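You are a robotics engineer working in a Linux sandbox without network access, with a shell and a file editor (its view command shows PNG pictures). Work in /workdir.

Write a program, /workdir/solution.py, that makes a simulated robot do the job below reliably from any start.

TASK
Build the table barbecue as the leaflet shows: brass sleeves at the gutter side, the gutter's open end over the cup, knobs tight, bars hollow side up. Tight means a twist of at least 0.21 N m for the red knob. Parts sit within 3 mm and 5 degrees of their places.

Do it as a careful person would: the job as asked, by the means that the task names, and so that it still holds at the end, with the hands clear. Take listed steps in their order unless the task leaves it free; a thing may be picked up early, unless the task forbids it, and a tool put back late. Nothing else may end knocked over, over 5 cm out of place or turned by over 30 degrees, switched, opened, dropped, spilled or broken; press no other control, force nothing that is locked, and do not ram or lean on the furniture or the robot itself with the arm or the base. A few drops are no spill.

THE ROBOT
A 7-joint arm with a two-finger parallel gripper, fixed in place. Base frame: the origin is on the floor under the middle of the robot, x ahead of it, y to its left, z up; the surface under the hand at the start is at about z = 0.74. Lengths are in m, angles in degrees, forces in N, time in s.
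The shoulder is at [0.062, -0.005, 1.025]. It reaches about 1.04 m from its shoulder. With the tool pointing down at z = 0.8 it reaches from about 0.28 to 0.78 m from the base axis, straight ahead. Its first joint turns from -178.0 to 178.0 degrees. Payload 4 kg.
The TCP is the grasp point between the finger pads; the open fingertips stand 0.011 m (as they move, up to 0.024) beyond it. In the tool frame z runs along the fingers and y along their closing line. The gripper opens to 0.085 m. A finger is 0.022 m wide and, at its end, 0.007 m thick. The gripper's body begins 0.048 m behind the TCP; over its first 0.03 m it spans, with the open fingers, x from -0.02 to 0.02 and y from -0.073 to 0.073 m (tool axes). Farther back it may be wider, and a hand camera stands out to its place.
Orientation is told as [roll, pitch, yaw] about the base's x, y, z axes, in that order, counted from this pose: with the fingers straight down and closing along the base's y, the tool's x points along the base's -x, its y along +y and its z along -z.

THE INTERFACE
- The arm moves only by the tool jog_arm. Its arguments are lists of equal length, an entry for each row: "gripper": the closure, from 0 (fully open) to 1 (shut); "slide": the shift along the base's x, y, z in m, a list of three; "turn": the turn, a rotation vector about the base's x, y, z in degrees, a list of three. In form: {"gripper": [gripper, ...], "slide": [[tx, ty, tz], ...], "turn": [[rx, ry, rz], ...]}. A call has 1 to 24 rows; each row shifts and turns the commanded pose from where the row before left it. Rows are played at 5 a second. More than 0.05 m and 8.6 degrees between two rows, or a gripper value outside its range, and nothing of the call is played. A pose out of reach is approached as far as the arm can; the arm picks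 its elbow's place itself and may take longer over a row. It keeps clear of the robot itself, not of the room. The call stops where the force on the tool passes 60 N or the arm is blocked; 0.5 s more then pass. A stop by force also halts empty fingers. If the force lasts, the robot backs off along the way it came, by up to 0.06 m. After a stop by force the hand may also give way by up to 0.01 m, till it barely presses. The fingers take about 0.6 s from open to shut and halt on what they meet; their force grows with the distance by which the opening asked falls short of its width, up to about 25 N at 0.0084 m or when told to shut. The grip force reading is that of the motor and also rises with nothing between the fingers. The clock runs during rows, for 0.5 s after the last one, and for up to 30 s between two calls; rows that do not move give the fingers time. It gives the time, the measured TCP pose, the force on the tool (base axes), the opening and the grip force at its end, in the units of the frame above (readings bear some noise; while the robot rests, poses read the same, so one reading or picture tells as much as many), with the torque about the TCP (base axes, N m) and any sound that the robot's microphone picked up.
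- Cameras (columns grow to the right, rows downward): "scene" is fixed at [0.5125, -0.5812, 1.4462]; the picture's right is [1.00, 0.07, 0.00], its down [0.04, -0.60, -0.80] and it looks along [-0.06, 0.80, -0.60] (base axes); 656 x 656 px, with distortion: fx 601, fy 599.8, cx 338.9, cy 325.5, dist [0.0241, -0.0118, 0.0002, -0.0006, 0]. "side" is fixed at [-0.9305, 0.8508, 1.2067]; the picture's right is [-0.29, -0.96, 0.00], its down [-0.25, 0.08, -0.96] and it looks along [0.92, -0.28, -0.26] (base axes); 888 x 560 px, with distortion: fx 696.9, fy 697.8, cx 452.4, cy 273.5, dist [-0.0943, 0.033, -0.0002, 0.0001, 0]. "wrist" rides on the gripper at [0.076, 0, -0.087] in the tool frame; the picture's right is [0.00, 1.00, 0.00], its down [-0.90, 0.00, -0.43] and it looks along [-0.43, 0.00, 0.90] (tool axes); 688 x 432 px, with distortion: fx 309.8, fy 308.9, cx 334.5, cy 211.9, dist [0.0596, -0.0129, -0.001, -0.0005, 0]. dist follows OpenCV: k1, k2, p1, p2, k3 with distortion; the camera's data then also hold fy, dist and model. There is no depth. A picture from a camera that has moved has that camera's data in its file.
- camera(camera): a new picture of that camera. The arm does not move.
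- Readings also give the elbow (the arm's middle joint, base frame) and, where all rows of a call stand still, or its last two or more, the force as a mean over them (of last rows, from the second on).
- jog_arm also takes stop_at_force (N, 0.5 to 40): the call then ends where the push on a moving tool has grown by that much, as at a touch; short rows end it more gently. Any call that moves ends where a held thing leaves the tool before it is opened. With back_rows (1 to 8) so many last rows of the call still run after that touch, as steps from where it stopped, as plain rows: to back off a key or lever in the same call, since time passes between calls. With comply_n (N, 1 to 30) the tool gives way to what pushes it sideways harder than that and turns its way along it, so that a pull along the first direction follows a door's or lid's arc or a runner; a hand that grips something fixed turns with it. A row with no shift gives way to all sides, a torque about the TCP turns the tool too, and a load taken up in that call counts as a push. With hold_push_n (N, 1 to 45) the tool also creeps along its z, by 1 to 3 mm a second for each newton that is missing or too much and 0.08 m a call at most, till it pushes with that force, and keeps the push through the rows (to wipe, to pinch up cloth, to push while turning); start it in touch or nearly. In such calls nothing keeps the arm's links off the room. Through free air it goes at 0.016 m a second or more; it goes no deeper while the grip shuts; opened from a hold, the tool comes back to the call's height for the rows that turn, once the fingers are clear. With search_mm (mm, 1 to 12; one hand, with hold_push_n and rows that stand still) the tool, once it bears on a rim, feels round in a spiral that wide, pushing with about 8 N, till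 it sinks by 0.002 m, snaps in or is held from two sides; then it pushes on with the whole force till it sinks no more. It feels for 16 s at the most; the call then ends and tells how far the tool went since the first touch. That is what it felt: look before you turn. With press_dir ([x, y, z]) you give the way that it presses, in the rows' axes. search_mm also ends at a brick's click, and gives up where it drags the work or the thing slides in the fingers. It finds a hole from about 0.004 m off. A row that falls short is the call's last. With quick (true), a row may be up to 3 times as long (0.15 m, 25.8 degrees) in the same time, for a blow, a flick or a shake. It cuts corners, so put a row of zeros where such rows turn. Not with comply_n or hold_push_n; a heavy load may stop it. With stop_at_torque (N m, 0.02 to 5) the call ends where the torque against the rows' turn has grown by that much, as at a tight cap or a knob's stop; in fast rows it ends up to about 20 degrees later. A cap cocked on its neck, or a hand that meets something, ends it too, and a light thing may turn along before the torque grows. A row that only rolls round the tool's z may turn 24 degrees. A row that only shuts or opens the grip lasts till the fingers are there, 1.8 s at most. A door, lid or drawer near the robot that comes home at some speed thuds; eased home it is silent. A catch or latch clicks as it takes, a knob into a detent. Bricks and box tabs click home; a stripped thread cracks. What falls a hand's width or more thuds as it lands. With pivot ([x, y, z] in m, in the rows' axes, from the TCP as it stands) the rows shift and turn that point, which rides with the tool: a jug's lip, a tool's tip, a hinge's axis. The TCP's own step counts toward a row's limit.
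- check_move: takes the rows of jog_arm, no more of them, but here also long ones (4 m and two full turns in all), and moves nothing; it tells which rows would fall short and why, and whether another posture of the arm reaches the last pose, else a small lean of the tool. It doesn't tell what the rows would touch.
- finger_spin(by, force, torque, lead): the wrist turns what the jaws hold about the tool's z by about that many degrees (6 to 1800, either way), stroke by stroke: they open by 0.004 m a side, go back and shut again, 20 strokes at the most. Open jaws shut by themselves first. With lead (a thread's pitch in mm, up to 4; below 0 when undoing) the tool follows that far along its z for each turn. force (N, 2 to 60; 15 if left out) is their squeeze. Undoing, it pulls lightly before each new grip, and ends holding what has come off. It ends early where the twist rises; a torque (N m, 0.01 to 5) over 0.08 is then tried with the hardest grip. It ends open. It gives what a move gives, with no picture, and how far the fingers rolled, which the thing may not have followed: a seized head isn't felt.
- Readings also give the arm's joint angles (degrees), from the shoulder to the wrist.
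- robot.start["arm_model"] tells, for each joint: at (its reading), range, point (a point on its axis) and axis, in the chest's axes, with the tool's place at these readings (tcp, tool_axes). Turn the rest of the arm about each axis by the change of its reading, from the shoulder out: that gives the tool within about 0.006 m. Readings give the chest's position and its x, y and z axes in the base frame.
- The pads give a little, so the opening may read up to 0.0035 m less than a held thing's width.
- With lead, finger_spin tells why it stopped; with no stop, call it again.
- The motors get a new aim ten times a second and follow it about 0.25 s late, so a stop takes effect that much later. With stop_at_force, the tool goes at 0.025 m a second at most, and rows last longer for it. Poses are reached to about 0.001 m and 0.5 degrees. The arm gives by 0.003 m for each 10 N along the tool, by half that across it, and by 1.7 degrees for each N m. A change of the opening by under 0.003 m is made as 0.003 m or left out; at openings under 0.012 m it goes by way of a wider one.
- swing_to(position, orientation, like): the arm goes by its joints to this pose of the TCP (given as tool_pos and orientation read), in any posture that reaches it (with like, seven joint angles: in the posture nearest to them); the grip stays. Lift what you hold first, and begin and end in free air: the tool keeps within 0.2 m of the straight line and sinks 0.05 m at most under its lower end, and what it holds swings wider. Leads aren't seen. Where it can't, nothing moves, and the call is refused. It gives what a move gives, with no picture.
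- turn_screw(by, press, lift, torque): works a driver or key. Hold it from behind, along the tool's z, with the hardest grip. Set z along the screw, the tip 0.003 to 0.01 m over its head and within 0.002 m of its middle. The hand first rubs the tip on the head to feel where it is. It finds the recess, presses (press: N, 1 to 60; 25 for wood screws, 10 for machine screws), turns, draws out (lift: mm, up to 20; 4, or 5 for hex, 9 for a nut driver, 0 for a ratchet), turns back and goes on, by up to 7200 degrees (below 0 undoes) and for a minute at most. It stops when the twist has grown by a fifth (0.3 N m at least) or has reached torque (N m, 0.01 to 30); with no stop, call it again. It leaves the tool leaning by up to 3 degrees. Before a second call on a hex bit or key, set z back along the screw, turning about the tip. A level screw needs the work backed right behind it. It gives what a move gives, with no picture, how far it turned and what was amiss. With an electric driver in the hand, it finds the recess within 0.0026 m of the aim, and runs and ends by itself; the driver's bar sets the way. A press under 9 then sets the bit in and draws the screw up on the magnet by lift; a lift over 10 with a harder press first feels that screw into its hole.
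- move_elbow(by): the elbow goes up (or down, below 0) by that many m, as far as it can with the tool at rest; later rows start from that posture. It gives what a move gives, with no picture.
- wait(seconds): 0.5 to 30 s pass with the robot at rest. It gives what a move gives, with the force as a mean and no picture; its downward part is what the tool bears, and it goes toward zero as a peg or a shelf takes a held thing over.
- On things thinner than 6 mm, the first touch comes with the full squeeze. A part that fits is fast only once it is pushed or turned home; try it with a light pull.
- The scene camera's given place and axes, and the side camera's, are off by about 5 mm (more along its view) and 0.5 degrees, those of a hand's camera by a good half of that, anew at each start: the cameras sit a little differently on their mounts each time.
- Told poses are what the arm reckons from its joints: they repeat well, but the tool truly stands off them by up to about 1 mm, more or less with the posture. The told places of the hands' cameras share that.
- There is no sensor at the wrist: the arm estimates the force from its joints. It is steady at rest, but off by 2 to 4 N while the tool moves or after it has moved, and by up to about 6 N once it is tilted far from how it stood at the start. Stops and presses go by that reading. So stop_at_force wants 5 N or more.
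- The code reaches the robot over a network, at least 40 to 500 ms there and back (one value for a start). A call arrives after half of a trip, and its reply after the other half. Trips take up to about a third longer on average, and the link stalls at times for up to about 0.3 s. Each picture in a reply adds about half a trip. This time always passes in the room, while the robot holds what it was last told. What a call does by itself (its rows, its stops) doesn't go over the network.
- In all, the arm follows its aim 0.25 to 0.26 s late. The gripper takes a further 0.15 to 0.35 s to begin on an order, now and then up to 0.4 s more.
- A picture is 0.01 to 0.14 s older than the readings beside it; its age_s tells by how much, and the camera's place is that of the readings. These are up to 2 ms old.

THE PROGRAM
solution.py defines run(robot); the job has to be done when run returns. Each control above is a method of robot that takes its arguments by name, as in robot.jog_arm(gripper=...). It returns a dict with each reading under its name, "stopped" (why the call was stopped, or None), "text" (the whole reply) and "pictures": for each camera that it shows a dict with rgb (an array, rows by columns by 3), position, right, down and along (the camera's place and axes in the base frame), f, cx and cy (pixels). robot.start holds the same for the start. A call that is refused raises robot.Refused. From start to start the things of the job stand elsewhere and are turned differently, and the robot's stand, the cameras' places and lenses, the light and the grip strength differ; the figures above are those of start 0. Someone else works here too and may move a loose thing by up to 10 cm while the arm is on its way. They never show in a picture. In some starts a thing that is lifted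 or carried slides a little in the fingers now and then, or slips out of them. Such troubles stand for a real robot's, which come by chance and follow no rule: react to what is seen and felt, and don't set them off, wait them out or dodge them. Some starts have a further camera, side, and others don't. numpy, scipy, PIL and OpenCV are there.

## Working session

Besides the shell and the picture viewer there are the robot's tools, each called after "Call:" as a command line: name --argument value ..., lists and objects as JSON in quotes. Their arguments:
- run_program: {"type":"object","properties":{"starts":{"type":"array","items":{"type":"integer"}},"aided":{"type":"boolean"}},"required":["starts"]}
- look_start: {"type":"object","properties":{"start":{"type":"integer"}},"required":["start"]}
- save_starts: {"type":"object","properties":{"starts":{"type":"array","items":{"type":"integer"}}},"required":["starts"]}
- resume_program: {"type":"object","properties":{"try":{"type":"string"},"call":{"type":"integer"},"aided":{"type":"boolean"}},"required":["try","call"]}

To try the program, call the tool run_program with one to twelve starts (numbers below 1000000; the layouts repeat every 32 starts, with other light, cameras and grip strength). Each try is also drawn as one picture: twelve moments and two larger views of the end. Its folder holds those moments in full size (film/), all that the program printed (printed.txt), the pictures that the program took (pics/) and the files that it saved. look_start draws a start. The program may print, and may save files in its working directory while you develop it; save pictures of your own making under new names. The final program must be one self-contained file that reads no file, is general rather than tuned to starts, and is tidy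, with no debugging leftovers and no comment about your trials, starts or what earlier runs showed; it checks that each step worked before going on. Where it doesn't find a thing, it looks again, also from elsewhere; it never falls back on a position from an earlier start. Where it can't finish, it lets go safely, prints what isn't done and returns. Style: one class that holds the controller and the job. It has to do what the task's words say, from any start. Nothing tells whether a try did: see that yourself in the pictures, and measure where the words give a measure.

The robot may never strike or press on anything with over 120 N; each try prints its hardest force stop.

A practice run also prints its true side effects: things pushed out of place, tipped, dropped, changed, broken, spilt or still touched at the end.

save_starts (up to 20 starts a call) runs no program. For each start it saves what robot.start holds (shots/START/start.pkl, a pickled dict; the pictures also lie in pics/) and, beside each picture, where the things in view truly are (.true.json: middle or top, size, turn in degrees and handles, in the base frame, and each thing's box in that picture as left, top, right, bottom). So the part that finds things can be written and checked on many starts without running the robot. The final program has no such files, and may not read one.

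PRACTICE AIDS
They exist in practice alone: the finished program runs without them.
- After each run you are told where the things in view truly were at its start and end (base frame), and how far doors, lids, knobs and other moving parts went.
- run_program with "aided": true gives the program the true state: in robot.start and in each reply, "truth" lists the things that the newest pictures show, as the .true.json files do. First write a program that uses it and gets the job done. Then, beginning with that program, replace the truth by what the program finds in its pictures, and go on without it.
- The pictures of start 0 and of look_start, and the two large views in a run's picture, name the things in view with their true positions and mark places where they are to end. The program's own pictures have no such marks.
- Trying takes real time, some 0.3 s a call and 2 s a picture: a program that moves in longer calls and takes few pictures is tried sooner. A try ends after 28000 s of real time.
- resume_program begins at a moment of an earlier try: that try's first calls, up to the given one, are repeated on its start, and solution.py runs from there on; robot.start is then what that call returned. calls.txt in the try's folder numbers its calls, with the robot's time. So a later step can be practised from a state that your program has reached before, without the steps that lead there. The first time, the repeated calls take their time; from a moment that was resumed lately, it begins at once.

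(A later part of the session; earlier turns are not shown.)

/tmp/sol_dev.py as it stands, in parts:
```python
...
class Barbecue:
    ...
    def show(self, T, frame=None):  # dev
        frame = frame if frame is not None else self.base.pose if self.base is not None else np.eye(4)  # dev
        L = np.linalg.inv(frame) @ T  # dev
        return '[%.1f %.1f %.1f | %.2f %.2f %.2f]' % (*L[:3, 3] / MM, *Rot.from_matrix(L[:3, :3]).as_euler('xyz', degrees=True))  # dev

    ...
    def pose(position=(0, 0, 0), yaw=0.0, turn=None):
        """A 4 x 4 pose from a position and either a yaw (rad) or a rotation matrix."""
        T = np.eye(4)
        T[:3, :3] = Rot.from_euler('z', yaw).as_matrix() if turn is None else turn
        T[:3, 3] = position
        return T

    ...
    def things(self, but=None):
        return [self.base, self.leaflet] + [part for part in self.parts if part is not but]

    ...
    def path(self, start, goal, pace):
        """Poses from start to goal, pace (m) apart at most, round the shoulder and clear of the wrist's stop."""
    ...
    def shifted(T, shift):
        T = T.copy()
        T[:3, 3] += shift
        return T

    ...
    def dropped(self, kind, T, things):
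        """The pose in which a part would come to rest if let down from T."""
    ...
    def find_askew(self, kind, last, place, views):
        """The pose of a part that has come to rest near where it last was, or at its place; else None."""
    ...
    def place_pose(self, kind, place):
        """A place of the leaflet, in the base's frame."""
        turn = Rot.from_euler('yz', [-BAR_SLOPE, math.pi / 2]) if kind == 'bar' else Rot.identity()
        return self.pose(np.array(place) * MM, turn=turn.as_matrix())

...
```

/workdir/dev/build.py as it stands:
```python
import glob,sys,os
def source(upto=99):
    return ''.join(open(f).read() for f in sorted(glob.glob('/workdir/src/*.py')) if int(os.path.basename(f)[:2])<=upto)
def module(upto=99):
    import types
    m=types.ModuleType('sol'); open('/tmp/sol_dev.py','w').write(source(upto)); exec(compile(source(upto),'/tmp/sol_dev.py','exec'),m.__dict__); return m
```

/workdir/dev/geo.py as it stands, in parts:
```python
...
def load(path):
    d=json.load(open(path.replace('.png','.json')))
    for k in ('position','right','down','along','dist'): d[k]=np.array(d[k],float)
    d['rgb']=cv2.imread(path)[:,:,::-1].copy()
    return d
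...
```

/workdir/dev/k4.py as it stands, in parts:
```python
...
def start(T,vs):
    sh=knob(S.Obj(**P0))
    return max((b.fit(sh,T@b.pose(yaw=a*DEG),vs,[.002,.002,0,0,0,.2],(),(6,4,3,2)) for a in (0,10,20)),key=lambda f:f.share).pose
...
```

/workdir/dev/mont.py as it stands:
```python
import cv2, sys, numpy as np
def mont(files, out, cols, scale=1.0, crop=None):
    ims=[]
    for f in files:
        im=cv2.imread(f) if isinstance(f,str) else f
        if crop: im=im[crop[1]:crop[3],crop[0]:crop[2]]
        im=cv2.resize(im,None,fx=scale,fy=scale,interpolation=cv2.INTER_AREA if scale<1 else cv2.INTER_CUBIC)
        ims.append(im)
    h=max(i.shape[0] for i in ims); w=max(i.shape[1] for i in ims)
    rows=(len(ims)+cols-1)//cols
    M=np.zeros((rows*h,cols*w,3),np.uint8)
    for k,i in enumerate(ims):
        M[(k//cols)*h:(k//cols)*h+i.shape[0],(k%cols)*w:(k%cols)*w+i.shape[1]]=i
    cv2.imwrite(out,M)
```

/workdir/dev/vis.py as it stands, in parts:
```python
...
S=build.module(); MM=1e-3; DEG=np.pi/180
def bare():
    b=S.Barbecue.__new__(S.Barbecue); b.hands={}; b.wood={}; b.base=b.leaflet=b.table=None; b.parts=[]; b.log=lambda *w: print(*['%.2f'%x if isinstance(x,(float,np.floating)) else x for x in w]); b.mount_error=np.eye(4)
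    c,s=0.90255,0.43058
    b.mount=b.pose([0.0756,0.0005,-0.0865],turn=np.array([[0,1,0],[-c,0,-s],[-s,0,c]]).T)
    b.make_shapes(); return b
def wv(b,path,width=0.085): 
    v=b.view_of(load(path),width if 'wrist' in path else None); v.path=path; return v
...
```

```bash
cd /workdir && cat > dev/a1.py <<'E'
from vis import *
import pickle,time,types,json
b=bare(); st=pickle.load(open('/workdir/runs/016_start6/state16.pkl','rb')); b.__dict__.update(st)
b.table=S.Obj(pose=b.base.pose,bounds=st['table'])
fs=sorted(glob.glob('/workdir/runs/016_start6/pics/*wrist.png'),key=lambda f:int(f.split('/')[-1].split('_')[0]))
n=[int(f.split('/')[-1].split('_')[0]) for f in fs]
V=[wv(b,f) for f,k in zip(fs,n) if 1228<k<1250]
print([v.path[-14:-10] for v in V])
mont([v.path for v in V[:4]],'/tmp/m.png',2,0.6)
b.parts=[p for p in b.parts if p.place or p.kind!='bar']
loc=b.place_pose('bar',(20,0,79.3)); place=b.base.pose@loc
b.parts.append(S.Obj(kind='bar',pose=place,place=1))
t=time.time()
T=b.find_askew('bar',b.shifted(place,[0,0,0.02]),place,V[:2]); print(time.time()-t, T is not None and b.show(T))
print(b.show(b.dropped('bar',b.base.pose@b.pose([0.2,0,0.2],0.1),b.things())),b.show(b.dropped('knob',b.base.pose@b.pose([0.08,0.03,0.2],0.1),b.things())))
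E
python dev/a1.py
```

```text
['1237', '1243', '1245', '1247', '1249']
NOTE askew [(np.float64(0.71), 1360), (np.float64(0.72), 1360), (np.float64(0.71), 1360)]
4.63485050201416 [19.1 -1.7 102.8 | -0.09 -4.63 89.66]
[200.0 -0.0 37.6 | -0.00 18.26 5.73] [80.0 30.0 45.9 | 0.00 0.00 5.73]
```

View /tmp/m.png

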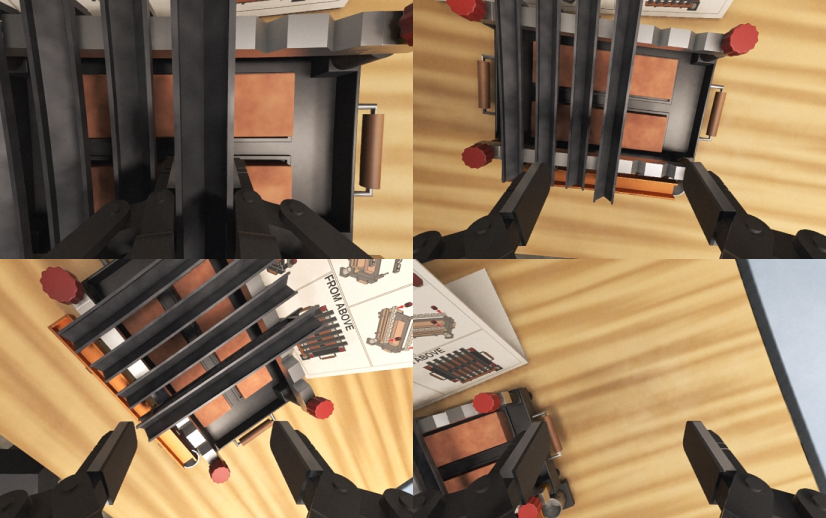

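Call:
run_program --starts '[3,17,9,29,31,7,38,12]' --aided true

```text
start 3: the program ran to its end; ended at 139 s after 82 calls; force stops 0; side effects: none; picture: runs/017_start3/film.png
truly, at the start (base frame, m): firebrick middle [0.664, 0.191, 0.751], turned 43.0 degrees; firebrick middle [0.733, 0.122, 0.751], turned 43.0 degrees; fat cup middle [0.843, 0.285, 0.757], turned 83.0 degrees; fat gutter middle [0.479, 0.315, 0.75], turned -48.0 degrees; notched rail middle [0.788, 0.091, 0.748], turned 45.0 degrees; short brass sleeve middle [0.306, 0.389, 0.751], turned 162.0 degrees; short brass sleeve middle [0.382, 0.272, 0.751], turned 153.0 degrees; notched rail middle [0.957, 0.15, 0.748], turned 47.0 degrees; long black sleeve middle [0.405, 0.319, 0.756], turned -24.0 degrees; long black sleeve middle [0.528, 0.156, 0.756], turned -59.0 degrees; grill bar middle [0.318, 0.493, 0.751], turned -45.0 degrees; grill bar middle [0.3, 0.539, 0.751], turned -47.0 degrees; grill bar middle [0.26, 0.568, 0.751], turned -45.0 degrees; grill bar middle [0.228, 0.603, 0.751], turned -46.0 degrees; grill bar middle [0.182, 0.634, 0.751], turned -39.0 degrees; grill bar middle [0.121, 0.691, 0.751], turned -57.0 degrees
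truly, at the end (base frame, m): firebrick middle [0.629, 0.487, 0.775], turned -45.0 degrees; firebrick middle [0.572, 0.431, 0.775], turned -45.0 degrees; fat cup middle [0.843, 0.285, 0.757], turned 83.0 degrees; fat gutter middle [0.479, 0.315, 0.75], turned -48.0 degrees; notched rail middle [0.788, 0.091, 0.748], turned 45.0 degrees; short brass sleeve middle [0.306, 0.389, 0.751], turned 162.0 degrees; short brass sleeve middle [0.382, 0.272, 0.751], turned 153.0 degrees; notched rail middle [0.957, 0.15, 0.748], turned 47.0 degrees; long black sleeve middle [0.405, 0.319, 0.756], turned -24.0 degrees; long black sleeve middle [0.528, 0.156, 0.756], turned -59.0 degrees; grill bar middle [0.318, 0.493, 0.751], turned -45.0 degrees; grill bar middle [0.3, 0.539, 0.751], turned -47.0 degrees; grill bar middle [0.26, 0.568, 0.751], turned -45.0 degrees; grill bar middle [0.228, 0.603, 0.751], turned -46.0 degrees; grill bar middle [0.182, 0.634, 0.751], turned -39.0 degrees; grill bar middle [0.121, 0.691, 0.751], turned -57.0 degrees
Traceback (most recent call last):
  File "solution.py", line 1531, in run
    try: b.run()
         ~~~~~^^
  File "solution.py", line 1483, in run
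    stage()
    ~~~~~^^
  File "solution.py", line 1464, in build
    self.after(step, done)  # dev
    ~~~~~~~~~~^^^^^^^^^^^^
  File "solution.py", line 1522, in after
    k=self.steps.index(step)
ValueError: The truth value of an array with more than one element is ambiguous. Use a.any() or a.all()

start 17: the program ran to its end; ended at 134 s after 72 calls; force stops 0; side effects: none; picture: runs/017_start17/film.png
truly, at the start (base frame, m): firebrick middle [0.654, 0.11, 0.751], turned 51.0 degrees; firebrick middle [0.701, 0.028, 0.751], turned 48.0 degrees; fat cup middle [0.818, 0.149, 0.757], turned 147.0 degrees; fat gutter middle [0.436, 0.28, 0.75], turned -40.0 degrees; notched rail middle [0.788, 0.016, 0.748], turned 43.0 degrees; short brass sleeve middle [0.297, 0.324, 0.751], turned -35.0 degrees; short brass sleeve middle [0.376, 0.234, 0.751], turned -12.0 degrees; notched rail middle [0.864, -0.06, 0.748], turned 72.0 degrees; long black sleeve middle [0.586, 0.154, 0.756], turned -66.0 degrees; long black sleeve middle [0.539, 0.108, 0.756], turned -60.0 degrees; grill bar middle [0.323, 0.414, 0.751], turned -43.0 degrees; grill bar middle [0.293, 0.462, 0.751], turned -43.0 degrees; grill bar middle [0.264, 0.497, 0.751], turned -44.0 degrees; grill bar middle [0.228, 0.532, 0.751], turned -46.0 degrees; grill bar middle [0.175, 0.565, 0.751], turned -45.0 degrees; grill bar middle [0.125, 0.655, 0.751], turned -57.0 degrees
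truly, at the end (base frame, m): firebrick middle [0.63, 0.418, 0.775], turned -45.0 degrees; firebrick middle [0.573, 0.36, 0.775], turned -45.0 degrees; fat cup middle [0.818, 0.149, 0.757], turned 147.0 degrees; fat gutter middle [0.436, 0.28, 0.75], turned -40.0 degrees; notched rail middle [0.788, 0.016, 0.748], turned 43.0 degrees; short brass sleeve middle [0.297, 0.324, 0.751], turned -35.0 degrees; short brass sleeve middle [0.376, 0.234, 0.751], turned -12.0 degrees; notched rail middle [0.864, -0.06, 0.748], turned 72.0 degrees; long black sleeve middle [0.586, 0.154, 0.756], turned -66.0 degrees; long black sleeve middle [0.539, 0.108, 0.756], turned -60.0 degrees; grill bar middle [0.323, 0.414, 0.751], turned -43.0 degrees; grill bar middle [0.293, 0.462, 0.751], turned -43.0 degrees; grill bar middle [0.264, 0.497, 0.751], turned -44.0 degrees; grill bar middle [0.228, 0.532, 0.751], turned -46.0 degrees; grill bar middle [0.175, 0.565, 0.751], turned -45.0 degrees; grill bar middle [0.125, 0.655, 0.751], turned -57.0 degrees
Traceback (most recent call last):
  File "solution.py", line 1531, in run
    try: b.run()
         ~~~~~^^
  File "solution.py", line 1483, in run
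    stage()
    ~~~~~^^
  File "solution.py", line 1464, in build
    self.after(step, done)  # dev
    ~~~~~~~~~~^^^^^^^^^^^^
  File "solution.py", line 1522, in after
    k=self.steps.index(step)
ValueError: The truth value of an array with more than one element is ambiguous. Use a.any() or a.all()

start 9: the program ran to its end; ended at 229 s after 117 calls; force stops 0; side effects: none; picture: runs/017_start9/film.png
truly, at the start (base frame, m): firebrick middle [0.407, -0.341, 0.751], turned -4.0 degrees; firebrick middle [0.419, -0.461, 0.751], turned 4.0 degrees; fat cup middle [0.651, -0.426, 0.757], turned 104.0 degrees; fat gutter middle [0.398, -0.126, 0.75], turned -95.0 degrees; notched rail middle [0.457, -0.634, 0.748], turned -158.0 degrees; short brass sleeve middle [0.297, 0.047, 0.751], turned 25.0 degrees; short brass sleeve middle [0.335, -0.023, 0.751], turned -80.0 degrees; notched rail middle [0.501, -0.531, 0.748], turned 4.0 degrees; long black sleeve middle [0.294, -0.093, 0.756], turned -100.0 degrees; long black sleeve middle [0.324, -0.274, 0.756], turned 160.0 degrees; grill bar middle [0.458, 0.12, 0.751], turned -88.0 degrees; grill bar middle [0.438, 0.165, 0.751], turned -91.0 degrees; grill bar middle [0.455, 0.219, 0.751], turned -89.0 degrees; grill bar middle [0.427, 0.263, 0.751], turned -90.0 degrees; grill bar middle [0.465, 0.33, 0.751], turned -89.0 degrees; grill bar middle [0.524, 0.394, 0.751], turned 101.0 degrees
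truly, at the end (base frame, m): firebrick middle [0.641, -0.101, 0.775], turned -90.0 degrees; firebrick middle [0.56, -0.102, 0.775], turned -90.0 degrees; fat cup middle [0.651, -0.426, 0.757], turned 104.0 degrees; fat gutter middle [0.398, -0.126, 0.75], turned -95.0 degrees; notched rail middle [0.457, -0.634, 0.748], turned -158.0 degrees; short brass sleeve middle [0.297, 0.047, 0.751], turned 25.0 degrees; short brass sleeve middle [0.335, -0.023, 0.751], turned -80.0 degrees; notched rail middle [0.501, -0.531, 0.748], turned 4.0 degrees; long black sleeve middle [0.294, -0.093, 0.756], turned -100.0 degrees; long black sleeve middle [0.324, -0.274, 0.756], turned 160.0 degrees; grill bar middle [0.458, 0.12, 0.751], turned -88.0 degrees; grill bar middle [0.438, 0.165, 0.751], turned -91.0 degrees; grill bar middle [0.455, 0.219, 0.751], turned -89.0 degrees; grill bar middle [0.427, 0.263, 0.751], turned -90.0 degrees; grill bar middle [0.465, 0.33, 0.751], turned -89.0 degrees; grill bar middle [0.524, 0.394, 0.751], turned 101.0 degrees
Traceback (most recent call last):
  File "solution.py", line 1531, in run
    try: b.run()
         ~~~~~^^
  File "solution.py", line 1483, in run
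    stage()
    ~~~~~^^
  File "solution.py", line 1464, in build
    self.after(step, done)  # dev
    ~~~~~~~~~~^^^^^^^^^^^^
  File "solution.py", line 1522, in after
    k=self.steps.index(step)
ValueError: The truth value of an array with more than one element is ambiguous. Use a.any() or a.all()

start 29: the program ran to its end; ended at 178 s after 89 calls; force stops 0; side effects: none; picture: runs/017_start29/film.png
truly, at the start (base frame, m): firebrick middle [0.474, 0.208, 0.751], turned 46.0 degrees; firebrick middle [0.521, 0.142, 0.751], turned 45.0 degrees; fat cup middle [0.678, 0.244, 0.757], turned -149.0 degrees; fat gutter middle [0.274, 0.376, 0.75], turned 135.0 degrees; notched rail middle [0.723, 0.2, 0.748], turned -139.0 degrees; short brass sleeve middle [0.15, 0.432, 0.751], turned -27.0 degrees; short brass sleeve middle [0.223, 0.354, 0.751], turned -13.0 degrees; notched rail middle [0.767, 0.082, 0.748], turned 37.0 degrees; long black sleeve middle [0.255, 0.254, 0.756], turned -151.0 degrees; long black sleeve middle [0.348, 0.184, 0.756], turned -67.0 degrees; grill bar middle [0.14, 0.527, 0.751], turned -45.0 degrees; grill bar middle [0.122, 0.568, 0.751], turned -46.0 degrees; grill bar middle [0.073, 0.588, 0.751], turned -42.0 degrees; grill bar middle [0.085, 0.677, 0.751], turned -43.0 degrees; grill bar middle [0.006, 0.668, 0.751], turned -42.0 degrees; grill bar middle [-0.062, 0.721, 0.751], turned -24.0 degrees
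truly, at the end (base frame, m): firebrick middle [0.452, 0.524, 0.775], turned 135.0 degrees; firebrick middle [0.395, 0.468, 0.775], turned 135.0 degrees; fat cup middle [0.678, 0.244, 0.757], turned -149.0 degrees; fat gutter middle [0.274, 0.376, 0.75], turned 135.0 degrees; notched rail middle [0.723, 0.2, 0.748], turned -139.0 degrees; short brass sleeve middle [0.15, 0.432, 0.751], turned -27.0 degrees; short brass sleeve middle [0.223, 0.354, 0.751], turned -13.0 degrees; notched rail middle [0.767, 0.082, 0.748], turned 37.0 degrees; long black sleeve middle [0.255, 0.254, 0.756], turned -151.0 degrees; long black sleeve middle [0.348, 0.184, 0.756], turned -67.0 degrees; grill bar middle [0.14, 0.527, 0.751], turned -45.0 degrees; grill bar middle [0.122, 0.568, 0.751], turned -46.0 degrees; grill bar middle [0.073, 0.588, 0.751], turned -42.0 degrees; grill bar middle [0.085, 0.677, 0.751], turned -43.0 degrees; grill bar middle [0.006, 0.668, 0.751], turned -42.0 degrees; grill bar middle [-0.062, 0.721, 0.751], turned -24.0 degrees
Traceback (most recent call last):
  File "solution.py", line 1531, in run
    try: b.run()
         ~~~~~^^
  File "solution.py", line 1483, in run
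    stage()
    ~~~~~^^
  File "solution.py", line 1464, in build
    self.after(step, done)  # dev
    ~~~~~~~~~~^^^^^^^^^^^^
  File "solution.py", line 1522, in after
    k=self.steps.index(step)
ValueError: The truth value of an array with more than one element is ambiguous. Use a.any() or a.all()

start 31: the program ran to its end; ended at 139 s after 86 calls; force stops 0; side effects: none; picture: runs/017_start31/film.png
truly, at the start (base frame, m): firebrick middle [0.622, 0.203, 0.751], turned 45.0 degrees; firebrick middle [0.704, 0.156, 0.751], turned 45.0 degrees; fat cup middle [0.722, 0.312, 0.757], turned -59.0 degrees; fat gutter middle [0.466, 0.334, 0.75], turned -48.0 degrees; notched rail middle [0.785, 0.125, 0.748], turned 41.0 degrees; short brass sleeve middle [0.293, 0.387, 0.751], turned -38.0 degrees; short brass sleeve middle [0.325, 0.341, 0.751], turned -152.0 degrees; notched rail middle [0.869, 0.051, 0.748], turned -123.0 degrees; long black sleeve middle [0.388, 0.346, 0.756], turned 45.0 degrees; long black sleeve middle [0.522, 0.2, 0.756], turned 7.0 degrees; grill bar middle [0.299, 0.532, 0.751], turned -44.0 degrees; grill bar middle [0.264, 0.568, 0.751], turned -46.0 degrees; grill bar middle [0.283, 0.645, 0.751], turned -45.0 degrees; grill bar middle [0.193, 0.639, 0.751], turned -46.0 degrees; grill bar middle [0.182, 0.698, 0.751], turned -45.0 degrees; grill bar middle [0.165, 0.809, 0.751], turned -56.0 degrees
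truly, at the end (base frame, m): firebrick middle [0.594, 0.522, 0.775], turned -45.0 degrees; firebrick middle [0.537, 0.465, 0.775], turned -45.0 degrees; fat cup middle [0.722, 0.312, 0.757], turned -59.0 degrees; fat gutter middle [0.466, 0.334, 0.75], turned -48.0 degrees; notched rail middle [0.785, 0.125, 0.748], turned 41.0 degrees; short brass sleeve middle [0.293, 0.387, 0.751], turned -38.0 degrees; short brass sleeve middle [0.325, 0.341, 0.751], turned -152.0 degrees; notched rail middle [0.869, 0.051, 0.748], turned -123.0 degrees; long black sleeve middle [0.388, 0.346, 0.756], turned 45.0 degrees; long black sleeve middle [0.522, 0.2, 0.756], turned 7.0 degrees; grill bar middle [0.299, 0.532, 0.751], turned -44.0 degrees; grill bar middle [0.264, 0.568, 0.751], turned -46.0 degrees; grill bar middle [0.283, 0.645, 0.751], turned -45.0 degrees; grill bar middle [0.193, 0.639, 0.751], turned -46.0 degrees; grill bar middle [0.182, 0.698, 0.751], turned -45.0 degrees; grill bar middle [0.165, 0.809, 0.751], turned -56.0 degrees
Traceback (most recent call last):
  File "solution.py", line 1531, in run
    try: b.run()
         ~~~~~^^
  File "solution.py", line 1483, in run
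    stage()
    ~~~~~^^
  File "solution.py", line 1464, in build
    self.after(step, done)  # dev
    ~~~~~~~~~~^^^^^^^^^^^^
  File "solution.py", line 1522, in after
    k=self.steps.index(step)
ValueError: The truth value of an array with more than one element is ambiguous. Use a.any() or a.all()

start 7: the program ran to its end; ended at 610 s after 449 calls; force stops 0; side effects: none; picture: runs/017_start7/film.png
truly, at the start (base frame, m): firebrick middle [0.624, 0.203, 0.751], turned 44.0 degrees; firebrick middle [0.672, 0.142, 0.751], turned 46.0 degrees; fat cup middle [0.729, 0.337, 0.757], turned 48.0 degrees; fat gutter middle [0.447, 0.346, 0.75], turned -48.0 degrees; notched rail middle [0.751, 0.126, 0.748], turned 44.0 degrees; short brass sleeve middle [0.306, 0.397, 0.751], turned -17.0 degrees; short brass sleeve middle [0.318, 0.314, 0.751], turned 66.0 degrees; notched rail middle [0.889, 0.102, 0.748], turned 24.0 degrees; long black sleeve middle [0.347, 0.353, 0.756], turned 141.0 degrees; long black sleeve middle [0.504, 0.195, 0.756], turned -61.0 degrees; grill bar middle [0.29, 0.532, 0.751], turned -47.0 degrees; grill bar middle [0.264, 0.568, 0.751], turned -46.0 degrees; grill bar middle [0.235, 0.606, 0.751], turned -45.0 degrees; grill bar middle [0.193, 0.639, 0.751], turned -46.0 degrees; grill bar middle [0.14, 0.663, 0.751], turned -42.0 degrees; grill bar middle [0.091, 0.747, 0.751], turned 153.0 degrees
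truly, at the end (base frame, m): firebrick middle [0.62, 0.192, 0.751], turned 45.0 degrees; firebrick middle [0.673, 0.139, 0.751], turned 45.0 degrees; fat cup middle [0.729, 0.337, 0.757], turned 48.0 degrees; fat gutter middle [0.447, 0.346, 0.75], turned -48.0 degrees; notched rail middle [0.751, 0.126, 0.748], turned 44.0 degrees; short brass sleeve middle [0.306, 0.397, 0.751], turned -17.0 degrees; short brass sleeve middle [0.318, 0.314, 0.751], turned 66.0 degrees; notched rail middle [0.889, 0.102, 0.748], turned 24.0 degrees; long black sleeve middle [0.347, 0.353, 0.756], turned 141.0 degrees; long black sleeve middle [0.504, 0.195, 0.756], turned -61.0 degrees; grill bar middle [0.29, 0.532, 0.751], turned -47.0 degrees; grill bar middle [0.264, 0.568, 0.751], turned -46.0 degrees; grill bar middle [0.235, 0.606, 0.751], turned -45.0 degrees; grill bar middle [0.193, 0.639, 0.751], turned -46.0 degrees; grill bar middle [0.14, 0.663, 0.751], turned -42.0 degrees; grill bar middle [0.091, 0.747, 0.751], turned 153.0 degrees
Not done: step 1, the brick is not in its place.
Traceback (most recent call last):
  File "solution.py", line 1531, in run
    try: b.run()
         ~~~~~^^
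  File "solution.py", line 1489, in run
    print('Not done: step %d, the %s is not in its place.' % (self.steps.index(step) + 1, step.kind))
                                                              ~~~~~~~~~~~~~~~~^^^^^^
ValueError: The truth value of an array with more than one element is ambiguous. Use a.any() or a.all()

start 38: the program ran to its end; ended at 157 s after 85 calls; force stops 0; side effects: none; picture: runs/017_start38/film.png
truly, at the start (base frame, m): firebrick middle [0.447, 0.185, 0.751], turned 41.0 degrees; firebrick middle [0.671, -0.022, 0.751], turned 49.0 degrees; fat cup middle [0.55, 0.173, 0.757], turned 64.0 degrees; fat gutter middle [0.282, 0.299, 0.75], turned 135.0 degrees; notched rail middle [0.603, 0.101, 0.748], turned 45.0 degrees; short brass sleeve middle [0.1, 0.389, 0.751], turned -76.0 degrees; short brass sleeve middle [0.156, 0.359, 0.751], turned 141.0 degrees; notched rail middle [0.696, 0.1, 0.748], turned 47.0 degrees; long black sleeve middle [0.257, 0.251, 0.756], turned -49.0 degrees; long black sleeve middle [0.335, 0.164, 0.756], turned -64.0 degrees; grill bar middle [0.135, 0.511, 0.751], turned -47.0 degrees; grill bar middle [0.087, 0.532, 0.751], turned -46.0 degrees; grill bar middle [0.03, 0.552, 0.751], turned -47.0 degrees; grill bar middle [0.05, 0.649, 0.751], turned -50.0 degrees; grill bar middle [-0.056, 0.664, 0.751], turned 148.0 degrees; grill bar middle [-0.088, 0.746, 0.751], turned -50.0 degrees
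truly, at the end (base frame, m): firebrick middle [0.417, 0.49, 0.775], turned 135.0 degrees; firebrick middle [0.36, 0.432, 0.775], turned 135.0 degrees; fat cup middle [0.55, 0.173, 0.757], turned 64.0 degrees; fat gutter middle [0.282, 0.299, 0.75], turned 135.0 degrees; notched rail middle [0.603, 0.101, 0.748], turned 45.0 degrees; short brass sleeve middle [0.1, 0.389, 0.751], turned -76.0 degrees; short brass sleeve middle [0.156, 0.359, 0.751], turned 141.0 degrees; notched rail middle [0.696, 0.1, 0.748], turned 47.0 degrees; long black sleeve middle [0.257, 0.251, 0.756], turned -49.0 degrees; long black sleeve middle [0.335, 0.164, 0.756], turned -64.0 degrees; grill bar middle [0.135, 0.511, 0.751], turned -47.0 degrees; grill bar middle [0.087, 0.532, 0.751], turned -46.0 degrees; grill bar middle [0.03, 0.552, 0.751], turned -47.0 degrees; grill bar middle [0.05, 0.649, 0.751], turned -50.0 degrees; grill bar middle [-0.056, 0.664, 0.751], turned 148.0 degrees; grill bar middle [-0.088, 0.746, 0.751], turned -50.0 degrees
Traceback (most recent call last):
  File "solution.py", line 1531, in run
    try: b.run()
         ~~~~~^^
  File "solution.py", line 1483, in run
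    stage()
    ~~~~~^^
  File "solution.py", line 1464, in build
    self.after(step, done)  # dev
    ~~~~~~~~~~^^^^^^^^^^^^
  File "solution.py", line 1522, in after
    k=self.steps.index(step)
ValueError: The truth value of an array with more than one element is ambiguous. Use a.any() or a.all()

start 12: the program ran to its end; ended at 141 s after 83 calls; force stops 0; side effects: none; picture: runs/017_start12/film.png
truly, at the start (base frame, m): firebrick middle [0.585, 0.114, 0.751], turned 45.0 degrees; firebrick middle [0.672, 0.08, 0.751], turned 52.0 degrees; fat cup middle [0.852, 0.225, 0.757], turned -178.0 degrees; fat gutter middle [0.405, 0.247, 0.75], turned -41.0 degrees; notched rail middle [0.76, 0.0, 0.748], turned 41.0 degrees; short brass sleeve middle [0.23, 0.329, 0.751], turned -54.0 degrees; short brass sleeve middle [0.285, 0.291, 0.751], turned -86.0 degrees; notched rail middle [0.807, -0.089, 0.748], turned 52.0 degrees; long black sleeve middle [0.363, 0.153, 0.756], turned 172.0 degrees; long black sleeve middle [0.461, 0.055, 0.756], turned -125.0 degrees; grill bar middle [0.261, 0.423, 0.751], turned -44.0 degrees; grill bar middle [0.228, 0.451, 0.751], turned -45.0 degrees; grill bar middle [0.211, 0.517, 0.751], turned -46.0 degrees; grill bar middle [0.185, 0.568, 0.751], turned -45.0 degrees; grill bar middle [0.122, 0.568, 0.751], turned -44.0 degrees; grill bar middle [0.103, 0.642, 0.751], turned -32.0 degrees
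truly, at the end (base frame, m): firebrick middle [0.559, 0.417, 0.775], turned -45.0 degrees; firebrick middle [0.503, 0.36, 0.775], turned -45.0 degrees; fat cup middle [0.852, 0.225, 0.757], turned -178.0 degrees; fat gutter middle [0.405, 0.247, 0.75], turned -41.0 degrees; notched rail middle [0.76, 0.0, 0.748], turned 41.0 degrees; short brass sleeve middle [0.23, 0.329, 0.751], turned -54.0 degrees; short brass sleeve middle [0.285, 0.291, 0.751], turned -86.0 degrees; notched rail middle [0.807, -0.089, 0.748], turned 52.0 degrees; long black sleeve middle [0.363, 0.153, 0.756], turned 172.0 degrees; long black sleeve middle [0.461, 0.055, 0.756], turned -125.0 degrees; grill bar middle [0.261, 0.423, 0.751], turned -44.0 degrees; grill bar middle [0.228, 0.451, 0.751], turned -45.0 degrees; grill bar middle [0.211, 0.517, 0.751], turned -46.0 degrees; grill bar middle [0.185, 0.568, 0.751], turned -45.0 degrees; grill bar middle [0.122, 0.568, 0.751], turned -44.0 degrees; grill bar middle [0.103, 0.642, 0.751], turned -32.0 degrees
Traceback (most recent call last):
  File "solution.py", line 1531, in run
    try: b.run()
         ~~~~~^^
  File "solution.py", line 1483, in run
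    stage()
    ~~~~~^^
  File "solution.py", line 1464, in build
    self.after(step, done)  # dev
    ~~~~~~~~~~^^^^^^^^^^^^
  File "solution.py", line 1522, in after
    k=self.steps.index(step)
ValueError: The truth value of an array with more than one element is ambiguous. Use a.any() or a.all()
```

```bash
cd /workdir && python dev/cond.py 017_start7 017_start9 017_start29 017_start3 | cut -c1-420; sed -n '/STEP/,$p' runs/017_start7/log.txt | head -22 | cut -c1-220
```

```text
== 017_start7

111 brick p10 r5: rc.76 rc.70 <travel fell short> <travel fell short> FAILED 55.300 None held at [234.5 -83.6 137.0 | 2.26 -0.31 5 h.73(-0.0,-3.0,1.8|0.18) h.73 set1.0 <truth [[242, -166, 11, 0], [322, -177, 11, 0]]> <travel fell short> <travel fell short> <travel fell short> <travel fell short> <travel fell short> <travel fell short> <follow 0.686 [-3.4 2.9 0.0 | 0.00 0.00 -0.12]>
186 brick p15 r6: rc.86 rc.77 <travel fell short> <travel fell short> FAILED 54.700 None held at [166.6 -96.2 177.0 | 2.79 -0.52 5 h.84(0.0,-3.0,-5.1|-0.37) h.86 set1.0 <truth [[250, -179, 11, 0], [326, -179, 11, 0]]> <travel fell short> <travel fell short> <travel fell short> <travel fell short> <travel fell short> <travel fell short> <follow 0.723 [0.0 0.1 0.0 | -0.00 0.00 -0.01]>
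243 brick p15 r6: rc.88 rc.71 <travel fell short> <travel fell short> FAILED 55.300 None held at [164.7 -97.7 168.1 | 2.80 -0.32 5 h.92(0.1,-3.0,1.9|1.02) h.83 set2.0 <truth [[250, -179, 11, 0], [326, -179, 11, 0]]> <travel fell short> <travel fell short> <travel fell short> <travel fell short> <travel fell short> <travel fell short> <follow 0.680 [0.1 0.2 0.0 | -0.00 0.00 0.08]>
303 brick p15 r6: rc.88 rc.74 <travel fell short> <travel fell short> FAILED 55.300 None held at [164.5 -99.5 177.2 | 2.90 -0.12 5 h.86(0.0,-3.0,1.9|0.93) h.81 set2.1 <truth [[250, -179, 11, 0], [326, -179, 11, 0]]> <travel fell short> <travel fell short> <travel fell short> <travel fell short> <travel fell short> <travel fell short> <follow 0.700 [0.2 0.1 0.0 | -0.00 -0.00 0.05]>
363 brick p15 r6: rc.85 rc.73 <travel fell short> <travel fell short> FAILED 54.700 None held at [165.1 -98.9 178.5 | 2.80 -0.32 5 h.79(-0.0,-3.0,-2.1|-0.19) h.83 set0.9 <truth [[249, -179, 11, 0], [326, -179, 11, 0]]> <travel fell short> <travel fell short> <travel fell short> <travel fell short> <travel fell short> <travel fell short> <follow 0.697 [0.1 0.1 0.0 | -0.00 0.00 0.03]>
423 brick p15 r6: rc.86 rc.70 <travel fell short> <travel fell short> FAILED 55.300 None held at [162.3 -97.9 168.3 | 3.08 -0.62 5 h.86(0.0,-3.0,1.9|1.27) h.80 set2.1 <truth [[250, -179, 11, 0], [326, -179, 11, 0]]> <travel fell short> <travel fell short> <travel fell short> <travel fell short> <travel fell short> <travel fell short> <follow 0.688 [0.0 0.4 0.0 | -0.00 0.00 0.06]>
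484 brick p15 r6: rc.85 rc.74 <travel fell short> <travel fell short> FAILED 54.700 None held at [164.9 -97.8 168.7 | 2.80 -0.22 5 h.86(-0.0,-3.0,1.8|0.31) h.89 set1.5 <truth [[250, -179, 11, 0], [326, -179, 11, 0]]> <travel fell short> <travel fell short> <travel fell short> <travel fell short> <travel fell short> <travel fell short> <follow 0.705 [0.0 0.0 0.0 | -0.00 0.00 0.02]>
544 brick p15 r6: rc.88 rc.74 <travel fell short> <travel fell short> FAILED 55.300 None held at [160.8 -99.6 177.4 | 2.89 -0.32 5 h.91(0.0,-3.0,1.8|0.66) h.83 set1.5 <truth [[251, -179, 11, 0], [326, -179, 11, 0]]> <travel fell short> <travel fell short> <travel fell short> <travel fell short> <travel fell short> <travel fell short> <follow 0.687 [0.2 0.1 0.0 | -0.00 0.00 0.04]> <CRASH Traceback (most recent call la
== 017_start9

81 brick p20 r0: rc.75(-1.6,-3.8) rc.74 h.88 h.85 set0.3 P.99(0.6,0.6,-0.6|0.1,0.2,-0.0) e24
130 brick p20 r0: rc.63 rc.01 FAILED 63.300 None held at None <truth [[374, -120, 11, 0]]> <askew [(np.float64(0.63), 732), (np.float64(0.64), 677), (np.float64(0.51), 740)]> <found askew [377.3 -139.9 -2.5 | 2.65 -1.36 94.47]> rescan {}
153 brick p20 r0: rc.41 FAILED 85.100 None held at None <truth [[374, -120, 11, 0]]> <askew [(np.float64(0.72), 660), (np.float64(0.72), 660), (np.float64(0.72), 660)]> <found askew [377.6 -121.2 -0.4 | -3.38 -0.22 94.41]> rescan {}
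178 brick p20 r0: rc.71 rc.63 h.88 h.89 set-0.1 P.98(1.1,-0.2,-1.4|0.1,-0.0,-0.1) e23 <CRASH Traceback (most recent call last):>
== 017_start29

47 brick p20 r0: rc.63 rc.66 h.96 h.94 set0.0 P.00(-0.5,0.5,-1.2|0.3,-0.1,0.1) e24
116 brick p20 r0: rc.62 rc.68 h.91 h.90 B(-0.0,0.6,0.1|0.04) set-0.7 P.78(-3.3,0.3,2.0|-0.1,0.1,0.1) e6 <follow 0.749 [-0.3 -0.1 0.0 | -0.00 0.00 -0.01]> P.95(-1.2,1.0,-0.8|0.6,0.6,0.2) e70 <CRASH Traceback (most recent call last):>
== 017_start3

40 brick p20 r6: rc.58 rc.65 h.92 h.93 set-0.1 P.98(0.4,-1.3,-0.7|0.5,0.2,0.3) e29
98 brick p20 r0: rc.69 rc.64 h.93 h.90 set-1.3 P.98(-0.0,-0.2,-1.4|0.2,0.2,-0.1) e25 <CRASH Traceback (most recent call last):>
 111.6 STEP brick [0.0 40.4 26.7 | 5.00 0.00 -0.00] pitch 10 roll 5 cost 3.670 from [323.5 -175.5 -0.0 | -0.00 0.00 91.04]
 131.6   recheck 0.765 170 [1.9 1.0 0.0 | 0.00 0.00 0.00] 18.917
 133.5   recheck 0.700 128 [0.1 0.0 0.0 | 0.00 0.00 0.11] 0.000
 141.4   down 0.368 [0.2 0.2 -0.3 | -0.14 -0.30 -0.33] [-0.1, 0.5, 1.5]
 142.7   shut 55.300 38.000 [-1.6, 2.0, 3.4]
 144.2   lifted None 55.300 [-0.2, 0.2, -5.7] [0.05, 0.02, -0.06]
 148.0 NOTE travel fell short
 150.4 NOTE travel fell short
 151.3 FAILED 55.300 None held at [234.5 -83.6 137.0 | 2.26 -0.31 58.39]
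 155.2   held 0.731 93 [-0.0 -3.0 1.8 | 0.38 0.18 -0.39] px 9.500 0.000
 159.7   held 0.738 94 [0.0 -0.3 -0.9 | 0.03 -0.80 0.19] px 1.515 0.000
 163.8   over [0.2 0.6 5.7 | 0.18 -0.12 0.06] [-1.1, 0.6, -3.6]
 165.1   set 1.035 [-0.0 -0.0 1.0 | 0.28 0.18 0.08] [0.2, 0.0, 3.5] None
 170.2 NOTE truth [[242, -166, 11, 0], [322, -177, 11, 0]]
 173.3 NOTE travel fell short
 175.6 NOTE travel fell short
 178.8 NOTE travel fell short
 181.1 NOTE travel fell short
 183.7 NOTE travel fell short
 185.9 NOTE travel fell short
 186.8 NOTE follow 0.686 [-3.4 2.9 0.0 | 0.00 0.00 -0.12]
 186.8 STEP brick [-0.0 40.4 27.2 | 6.00 0.00 -0.00] pitch 15 roll 6 cost 3.819 from [250.6 -168.3 0.0 | -0.00 -0.00 88.88]
```

```bash
cd /workdir && sed -n '1,/STEP/p' runs/017_start7/log.txt | grep -v '^ *[0-9.]*     [a-z]' | cut -c1-200 | head -40; head -70 runs/017_start7/calls.txt | tr '\n' ';'; python - <<'E'
import pickle
s=pickle.load(open('/workdir/shots/7/start.pkl','rb'))
print(s['joint angles'],s['tool_pos'],s['orientation'],s['arm_model']['range'],s['chest position'])
E
```

```text
   1.1 guess [np.float64(0.61), np.float64(0.68), np.float64(0.09), np.float64(0.1), np.float64(0.1), np.float64(0.09)]
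  15.1 base 0.761 0.000 [568.9 490.4 740.0 | 0.00 -0.00 135.26] [0.6 -0.9 0.3 | 0.20 0.17 0.00]
  15.1 base 0.766 0.819 [568.9 491.2 740.0 | -0.00 -0.00 -44.79] [1.1 -1.7 1.3 | 0.19 -0.01 -0.14]
  28.9 leaflet 0.736 [-44.0 180.2 0.2 | -2.53 0.14 2.81] 0.000 2 [-44.6 165.4 0.8 | -2.53 0.14 2.81]
  28.9    gutter way [np.float64(-21.7), np.float64(52.6)]
  28.9 rescan {'bar': 3}
  46.3 NOTE travel fell short
  48.6 NOTE travel fell short
  63.2 NOTE travel fell short
  65.7 NOTE travel fell short
  68.2 NOTE travel fell short
  70.9 NOTE travel fell short
  71.8    gutter way [np.float64(4.1), np.float64(57.8)]
  71.8 rescan {'bar': 2}
  84.6 NOTE travel fell short
  87.0 NOTE travel fell short
 103.3 NOTE travel fell short
 105.5 NOTE travel fell short
 108.3 NOTE travel fell short
 110.7 NOTE travel fell short
 111.6    gutter way [np.float64(-62.0), np.float64(12.3)]
 111.6 rescan {'bar': 1, 'brass sleeve': 1}
 111.6 bar [-267.9 -158.6 0.0 | 0.00 -0.00 89.53]
 111.6 bar [-223.3 -165.3 0.0 | 0.00 -0.00 88.24]
 111.6 bar [-315.0 -151.4 0.0 | -0.00 0.00 90.10]
 111.6 rail [506.9 -49.4 0.0 | -0.00 -0.00 68.56]
 111.6 rail [391.0 -131.6 0.0 | 0.00 -0.00 88.55]
 111.6 brick [323.5 -175.5 -0.0 | -0.00 0.00 91.04]
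 111.6 bar [-367.8 -158.6 -0.0 | 0.00 -0.00 89.60]
 111.6 bar [-418.4 -182.8 0.0 | 0.00 0.00 92.75]
 111.6 brick [246.9 -165.9 0.0 | -0.00 -0.00 88.76]
 111.6 gutter [19.2 -186.4 -0.0 | -0.00 -0.00 -3.17]
 111.6 black sleeve [168.8 -257.2 -0.0 | -0.00 -0.00 -0.00]
 111.6 black sleeve [-56.7 -251.7 -0.0 | -0.00 0.00 0.00]
 111.6 knob [-177.2 -195.5 0.0 | 0.00 0.00 -0.00]
 111.6 brass sleeve [-117.3 -249.8 0.0 | -0.00 0.00 0.00]
 111.6 knob [120.7 -264.9 0.0 | 0.00 0.00 -0.00]
 111.6 cup [225.7 3.0 0.0 | -0.00 0.00 -0.00]
 111.6 knob [27.5 -277.0 0.0 | 0.00 -0.00 0.00]
 111.6 knob [249.2 58.8 0.0 | -0.00 -0.00 0.00]
1 1.1 s jog_arm;2 9.2 s jog_arm;3 10.1 s jog_arm;4 10.3 s camera;5 11.4 s jog_arm;6 11.6 s camera;7 12.6 s jog_arm;8 12.8 s camera;9 13.8 s jog_arm;10 14.1 s camera;11 15.1 s jog_arm;12 15.3 s camera;13 19.2 s jog_arm;14 19.4 s camera;15 21.6 s jog_arm;16 21.9 s camera;17 23.6 s jog_arm;18 23.8 s camera;19 26.4 s jog_arm;20 26.6 s camera;21 27.7 s jog_arm;22 27.9 s camera;23 28.9 s jog_arm;24 29.1 s camera;25 30.5 s camera;26 46.3 s jog_arm;27 47.2 s jog_arm;28 48.6 s jog_arm;29 49.5 s jog_arm;30 49.7 s camera;31 53.8 s jog_arm;32 54.0 s camera;33 57.2 s jog_arm;34 57.5 s camera;35 61.5 s jog_arm;36 61.7 s camera;37 63.2 s jog_arm;38 64.3 s jog_arm;39 65.7 s jog_arm;40 66.6 s jog_arm;41 66.8 s camera;42 68.2 s jog_arm;43 69.5 s jog_arm;44 70.9 s jog_arm;45 71.8 s jog_arm;46 72.1 s camera;47 84.6 s jog_arm;48 85.5 s jog_arm;49 87.0 s jog_arm;50 87.9 s jog_arm;51 88.1 s camera;52 93.0 s jog_arm;53 93.2 s camera;54 96.2 s jog_arm;55 96.5 s camera;56 101.6 s jog_arm;57 101.8 s camera;58 103.3 s jog_arm;59 104.2 s jog_arm;60 105.5 s jog_arm;61 106.6 s jog_arm;62 106.8 s camera;63 108.3 s jog_arm;64 109.4 s jog_arm;65 110.7 s jog_arm;66 111.6 s jog_arm;67 111.8 s camera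;68 131.6 s jog_arm;69 131.8 s camera;70 133.5 s jog_arm;[121.9, -43.1, 78.2, 86.3, 42.9, 100.7, 141.9] [0.4579, -0.0411, 1.0897] [-0.1, 0.0, -0.1] [[-175.0, 175.0], [-126.0, 126.0], [-175.0, 175.0], [2.0, 145.0], [-175.0, 175.0], [-117.0, 117.0], [-175.0, 175.0]] [-0.0, -0.0, 1.0247]
```

View /workdir/runs/017_start7/film.png

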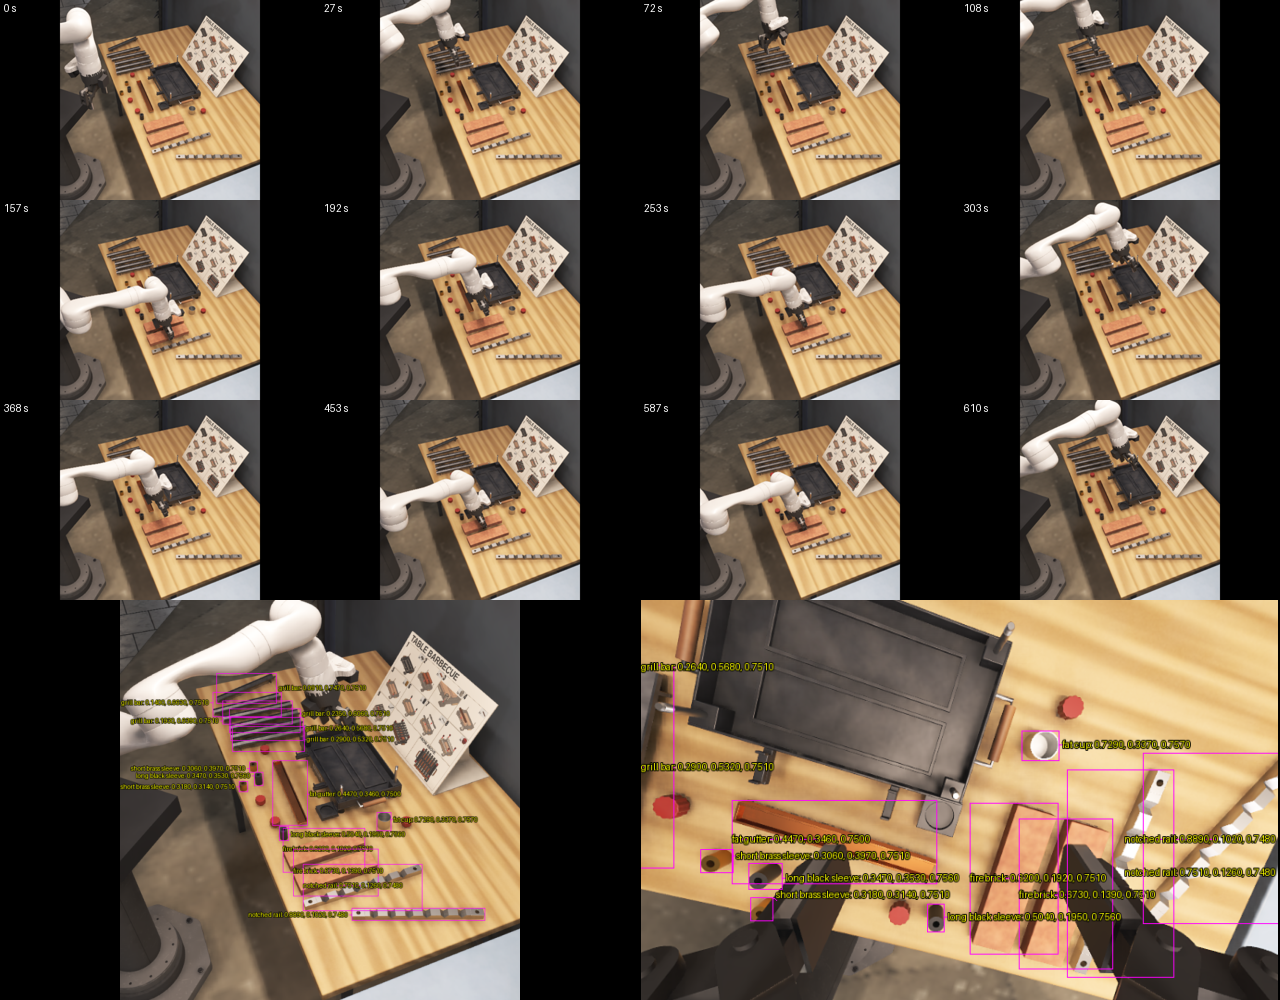

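```bash
cd /workdir && python - <<'E'
import pickle,numpy as np
for k in range(32):
    s=pickle.load(open('/workdir/shots/%d/start.pkl'%k,'rb'))
    print(k,np.round(s['joint angles']).astype(int).tolist(),np.round(s['tool_pos'],2).tolist(),np.round(s['elbow'],2).tolist(), np.round(s['orientation']).tolist() if np.abs(s['orientation']).max()>1 else '')
m=s['arm_model']; print({k:np.round(v,3).tolist() for k,v in m.items()})
E
cat dev/arm0.py | head -60
```

```text
0 [17, 15, -24, 99, 7, 68, 137] [0.37, 0.23, 1.0] [0.17, 0.02, 1.43] 
1 [49, 13, -2, 89, 0, 79, 128] [0.31, 0.31, 1.06] [0.12, 0.07, 1.43] 
2 [85, 25, -1, 82, 0, 74, 94] [0.09, 0.48, 1.01] [0.08, 0.17, 1.41] 
3 [59, 17, -3, 86, 1, 78, 118] [0.26, 0.38, 1.05] [0.13, 0.1, 1.43] 
4 [-34, 24, -65, 85, 21, 85, 148] [0.45, 0.07, 1.08] [0.19, -0.1, 1.41] 
5 [55, 17, -2, 90, 0, 72, 123] [0.29, 0.35, 1.02] [0.14, 0.1, 1.43] 
6 [-46, 37, -90, 83, 37, 96, 140] [0.46, 0.02, 1.09] [0.22, -0.19, 1.36] 
7 [122, -43, 78, 86, 43, 101, 142] [0.46, -0.04, 1.09] [0.22, -0.23, 1.34] 
8 [-40, 24, -70, 88, 22, 84, 148] [0.44, 0.06, 1.07] [0.18, -0.11, 1.41] 
9 [-40, 34, -87, 80, 34, 97, 138] [0.46, 0.06, 1.11] [0.23, -0.16, 1.38] 
10 [51, 13, -1, 83, 0, 84, 129] [0.31, 0.32, 1.09] [0.12, 0.07, 1.44] 
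11 [-32, 23, -59, 91, 20, 78, 151] [0.46, 0.06, 1.04] [0.19, -0.09, 1.41] 
12 [-38, 24, -75, 92, 24, 82, 141] [0.42, 0.09, 1.06] [0.18, -0.11, 1.41] 
13 [-22, 36, -55, 80, 29, 78, 147] [0.54, 0.07, 1.0] [0.28, -0.1, 1.37] 
14 [69, 18, -2, 83, 0, 80, 109] [0.2, 0.41, 1.06] [0.11, 0.12, 1.43] 
15 [-16, 23, -54, 83, 19, 84, 142] [0.46, 0.15, 1.07] [0.21, -0.05, 1.41] 
16 [28, 15, -15, 86, 4, 80, 136] [0.37, 0.27, 1.07] [0.16, 0.05, 1.43] 
17 [-33, 24, -76, 83, 24, 91, 139] [0.43, 0.11, 1.11] [0.2, -0.1, 1.41] 
18 [-20, 36, -55, 78, 29, 81, 145] [0.54, 0.09, 1.01] [0.28, -0.09, 1.37] 
19 [49, 10, -1, 88, 0, 82, 130] [0.31, 0.3, 1.08] [0.11, 0.05, 1.44] 
20 [-20, 36, -55, 80, 30, 79, 145] [0.54, 0.09, 1.0] [0.29, -0.09, 1.37] 
21 [14, 28, -27, 76, 13, 78, 139] [0.48, 0.25, 1.03] [0.25, 0.04, 1.4] 
22 [123, -43, 78, 85, 43, 102, 142] [0.46, -0.04, 1.1] [0.22, -0.23, 1.34] 
23 [-24, 24, -65, 85, 21, 85, 139] [0.44, 0.14, 1.08] [0.21, -0.07, 1.41] 
24 [64, 18, 0, 90, 0, 72, 116] [0.25, 0.39, 1.02] [0.12, 0.11, 1.42] 
25 [44, 17, -3, 95, 1, 68, 133] [0.35, 0.3, 1.0] [0.15, 0.08, 1.43] 
26 [-28, 25, -59, 82, 21, 85, 150] [0.47, 0.08, 1.07] [0.21, -0.09, 1.41] 
27 [-49, 42, -95, 87, 42, 95, 137] [0.46, 0.0, 1.06] [0.23, -0.22, 1.34] 
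28 [41, 14, -4, 82, 1, 84, 135] [0.36, 0.29, 1.09] [0.14, 0.06, 1.43] 
29 [96, 9, -2, 86, 0, 85, 82] [0.01, 0.38, 1.1] [0.06, 0.07, 1.44] 
30 [13, 15, 38, 94, -10, 75, -154] [0.45, -0.11, 1.03] [0.17, 0.02, 1.43] 
31 [34, 16, -10, 91, 3, 74, 136] [0.37, 0.27, 1.03] [0.16, 0.06, 1.43] 
import numpy as np, json
from scipy.spatial.transform import Rotation as Rot
R0=np.diag([-1.,1,-1])
class Arm:
    def __init__(s,robot):
        s.r=robot; s.st=robot.start; s.g=0.0
    @property
    def p(s): return np.array(s.st['tool_pos'])
    @property
    def R(s): return Rot.from_euler('xyz',s.st['orientation'],degrees=True)
    def go(s,p,R,g=None,step=0.04,ang=8,**kw):
        if g is not None: s.g=g
        d=np.array(p)-s.p; rv=(R*s.R.inv()).as_rotvec(degrees=True)
        n=int(max(1,np.ceil(np.linalg.norm(d)/step),np.ceil(np.linalg.norm(rv)/ang)))
        k=n
        while k>0:
            m=min(k,24); k-=m
            s.st=s.r.jog_arm(gripper=[s.g]*m,slide=[(d/n).tolist()]*m,turn=[(rv/n).tolist()]*m,**kw)
            if s.st['stopped']: print('stopped',s.st['stopped']); break
        return s.st
    def pic(s,c='wrist'):
        r=s.r.camera(camera=c); return r['pictures'][c]
def E(yaw,pitch=0,roll=0):
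    return Rot.from_euler('z',yaw,degrees=True)*Rot.from_euler('y',pitch,degrees=True)*Rot.from_euler('x',roll,degrees=True)Traceback (most recent call last):
  File "<stdin>", line 5, in <module>
    return _wrapfunc(a, 'round', decimals=decimals, out=out)
    return _wrapit(obj, method, *args, **kwds)
    result = getattr(arr, method)(*args, **kwds)
numpy._core._exceptions._UFuncOutputCastingError: Cannot cast ufunc 'multiply' output from dtype('float64') to dtype('bool') with casting rule 'same_kind'
```

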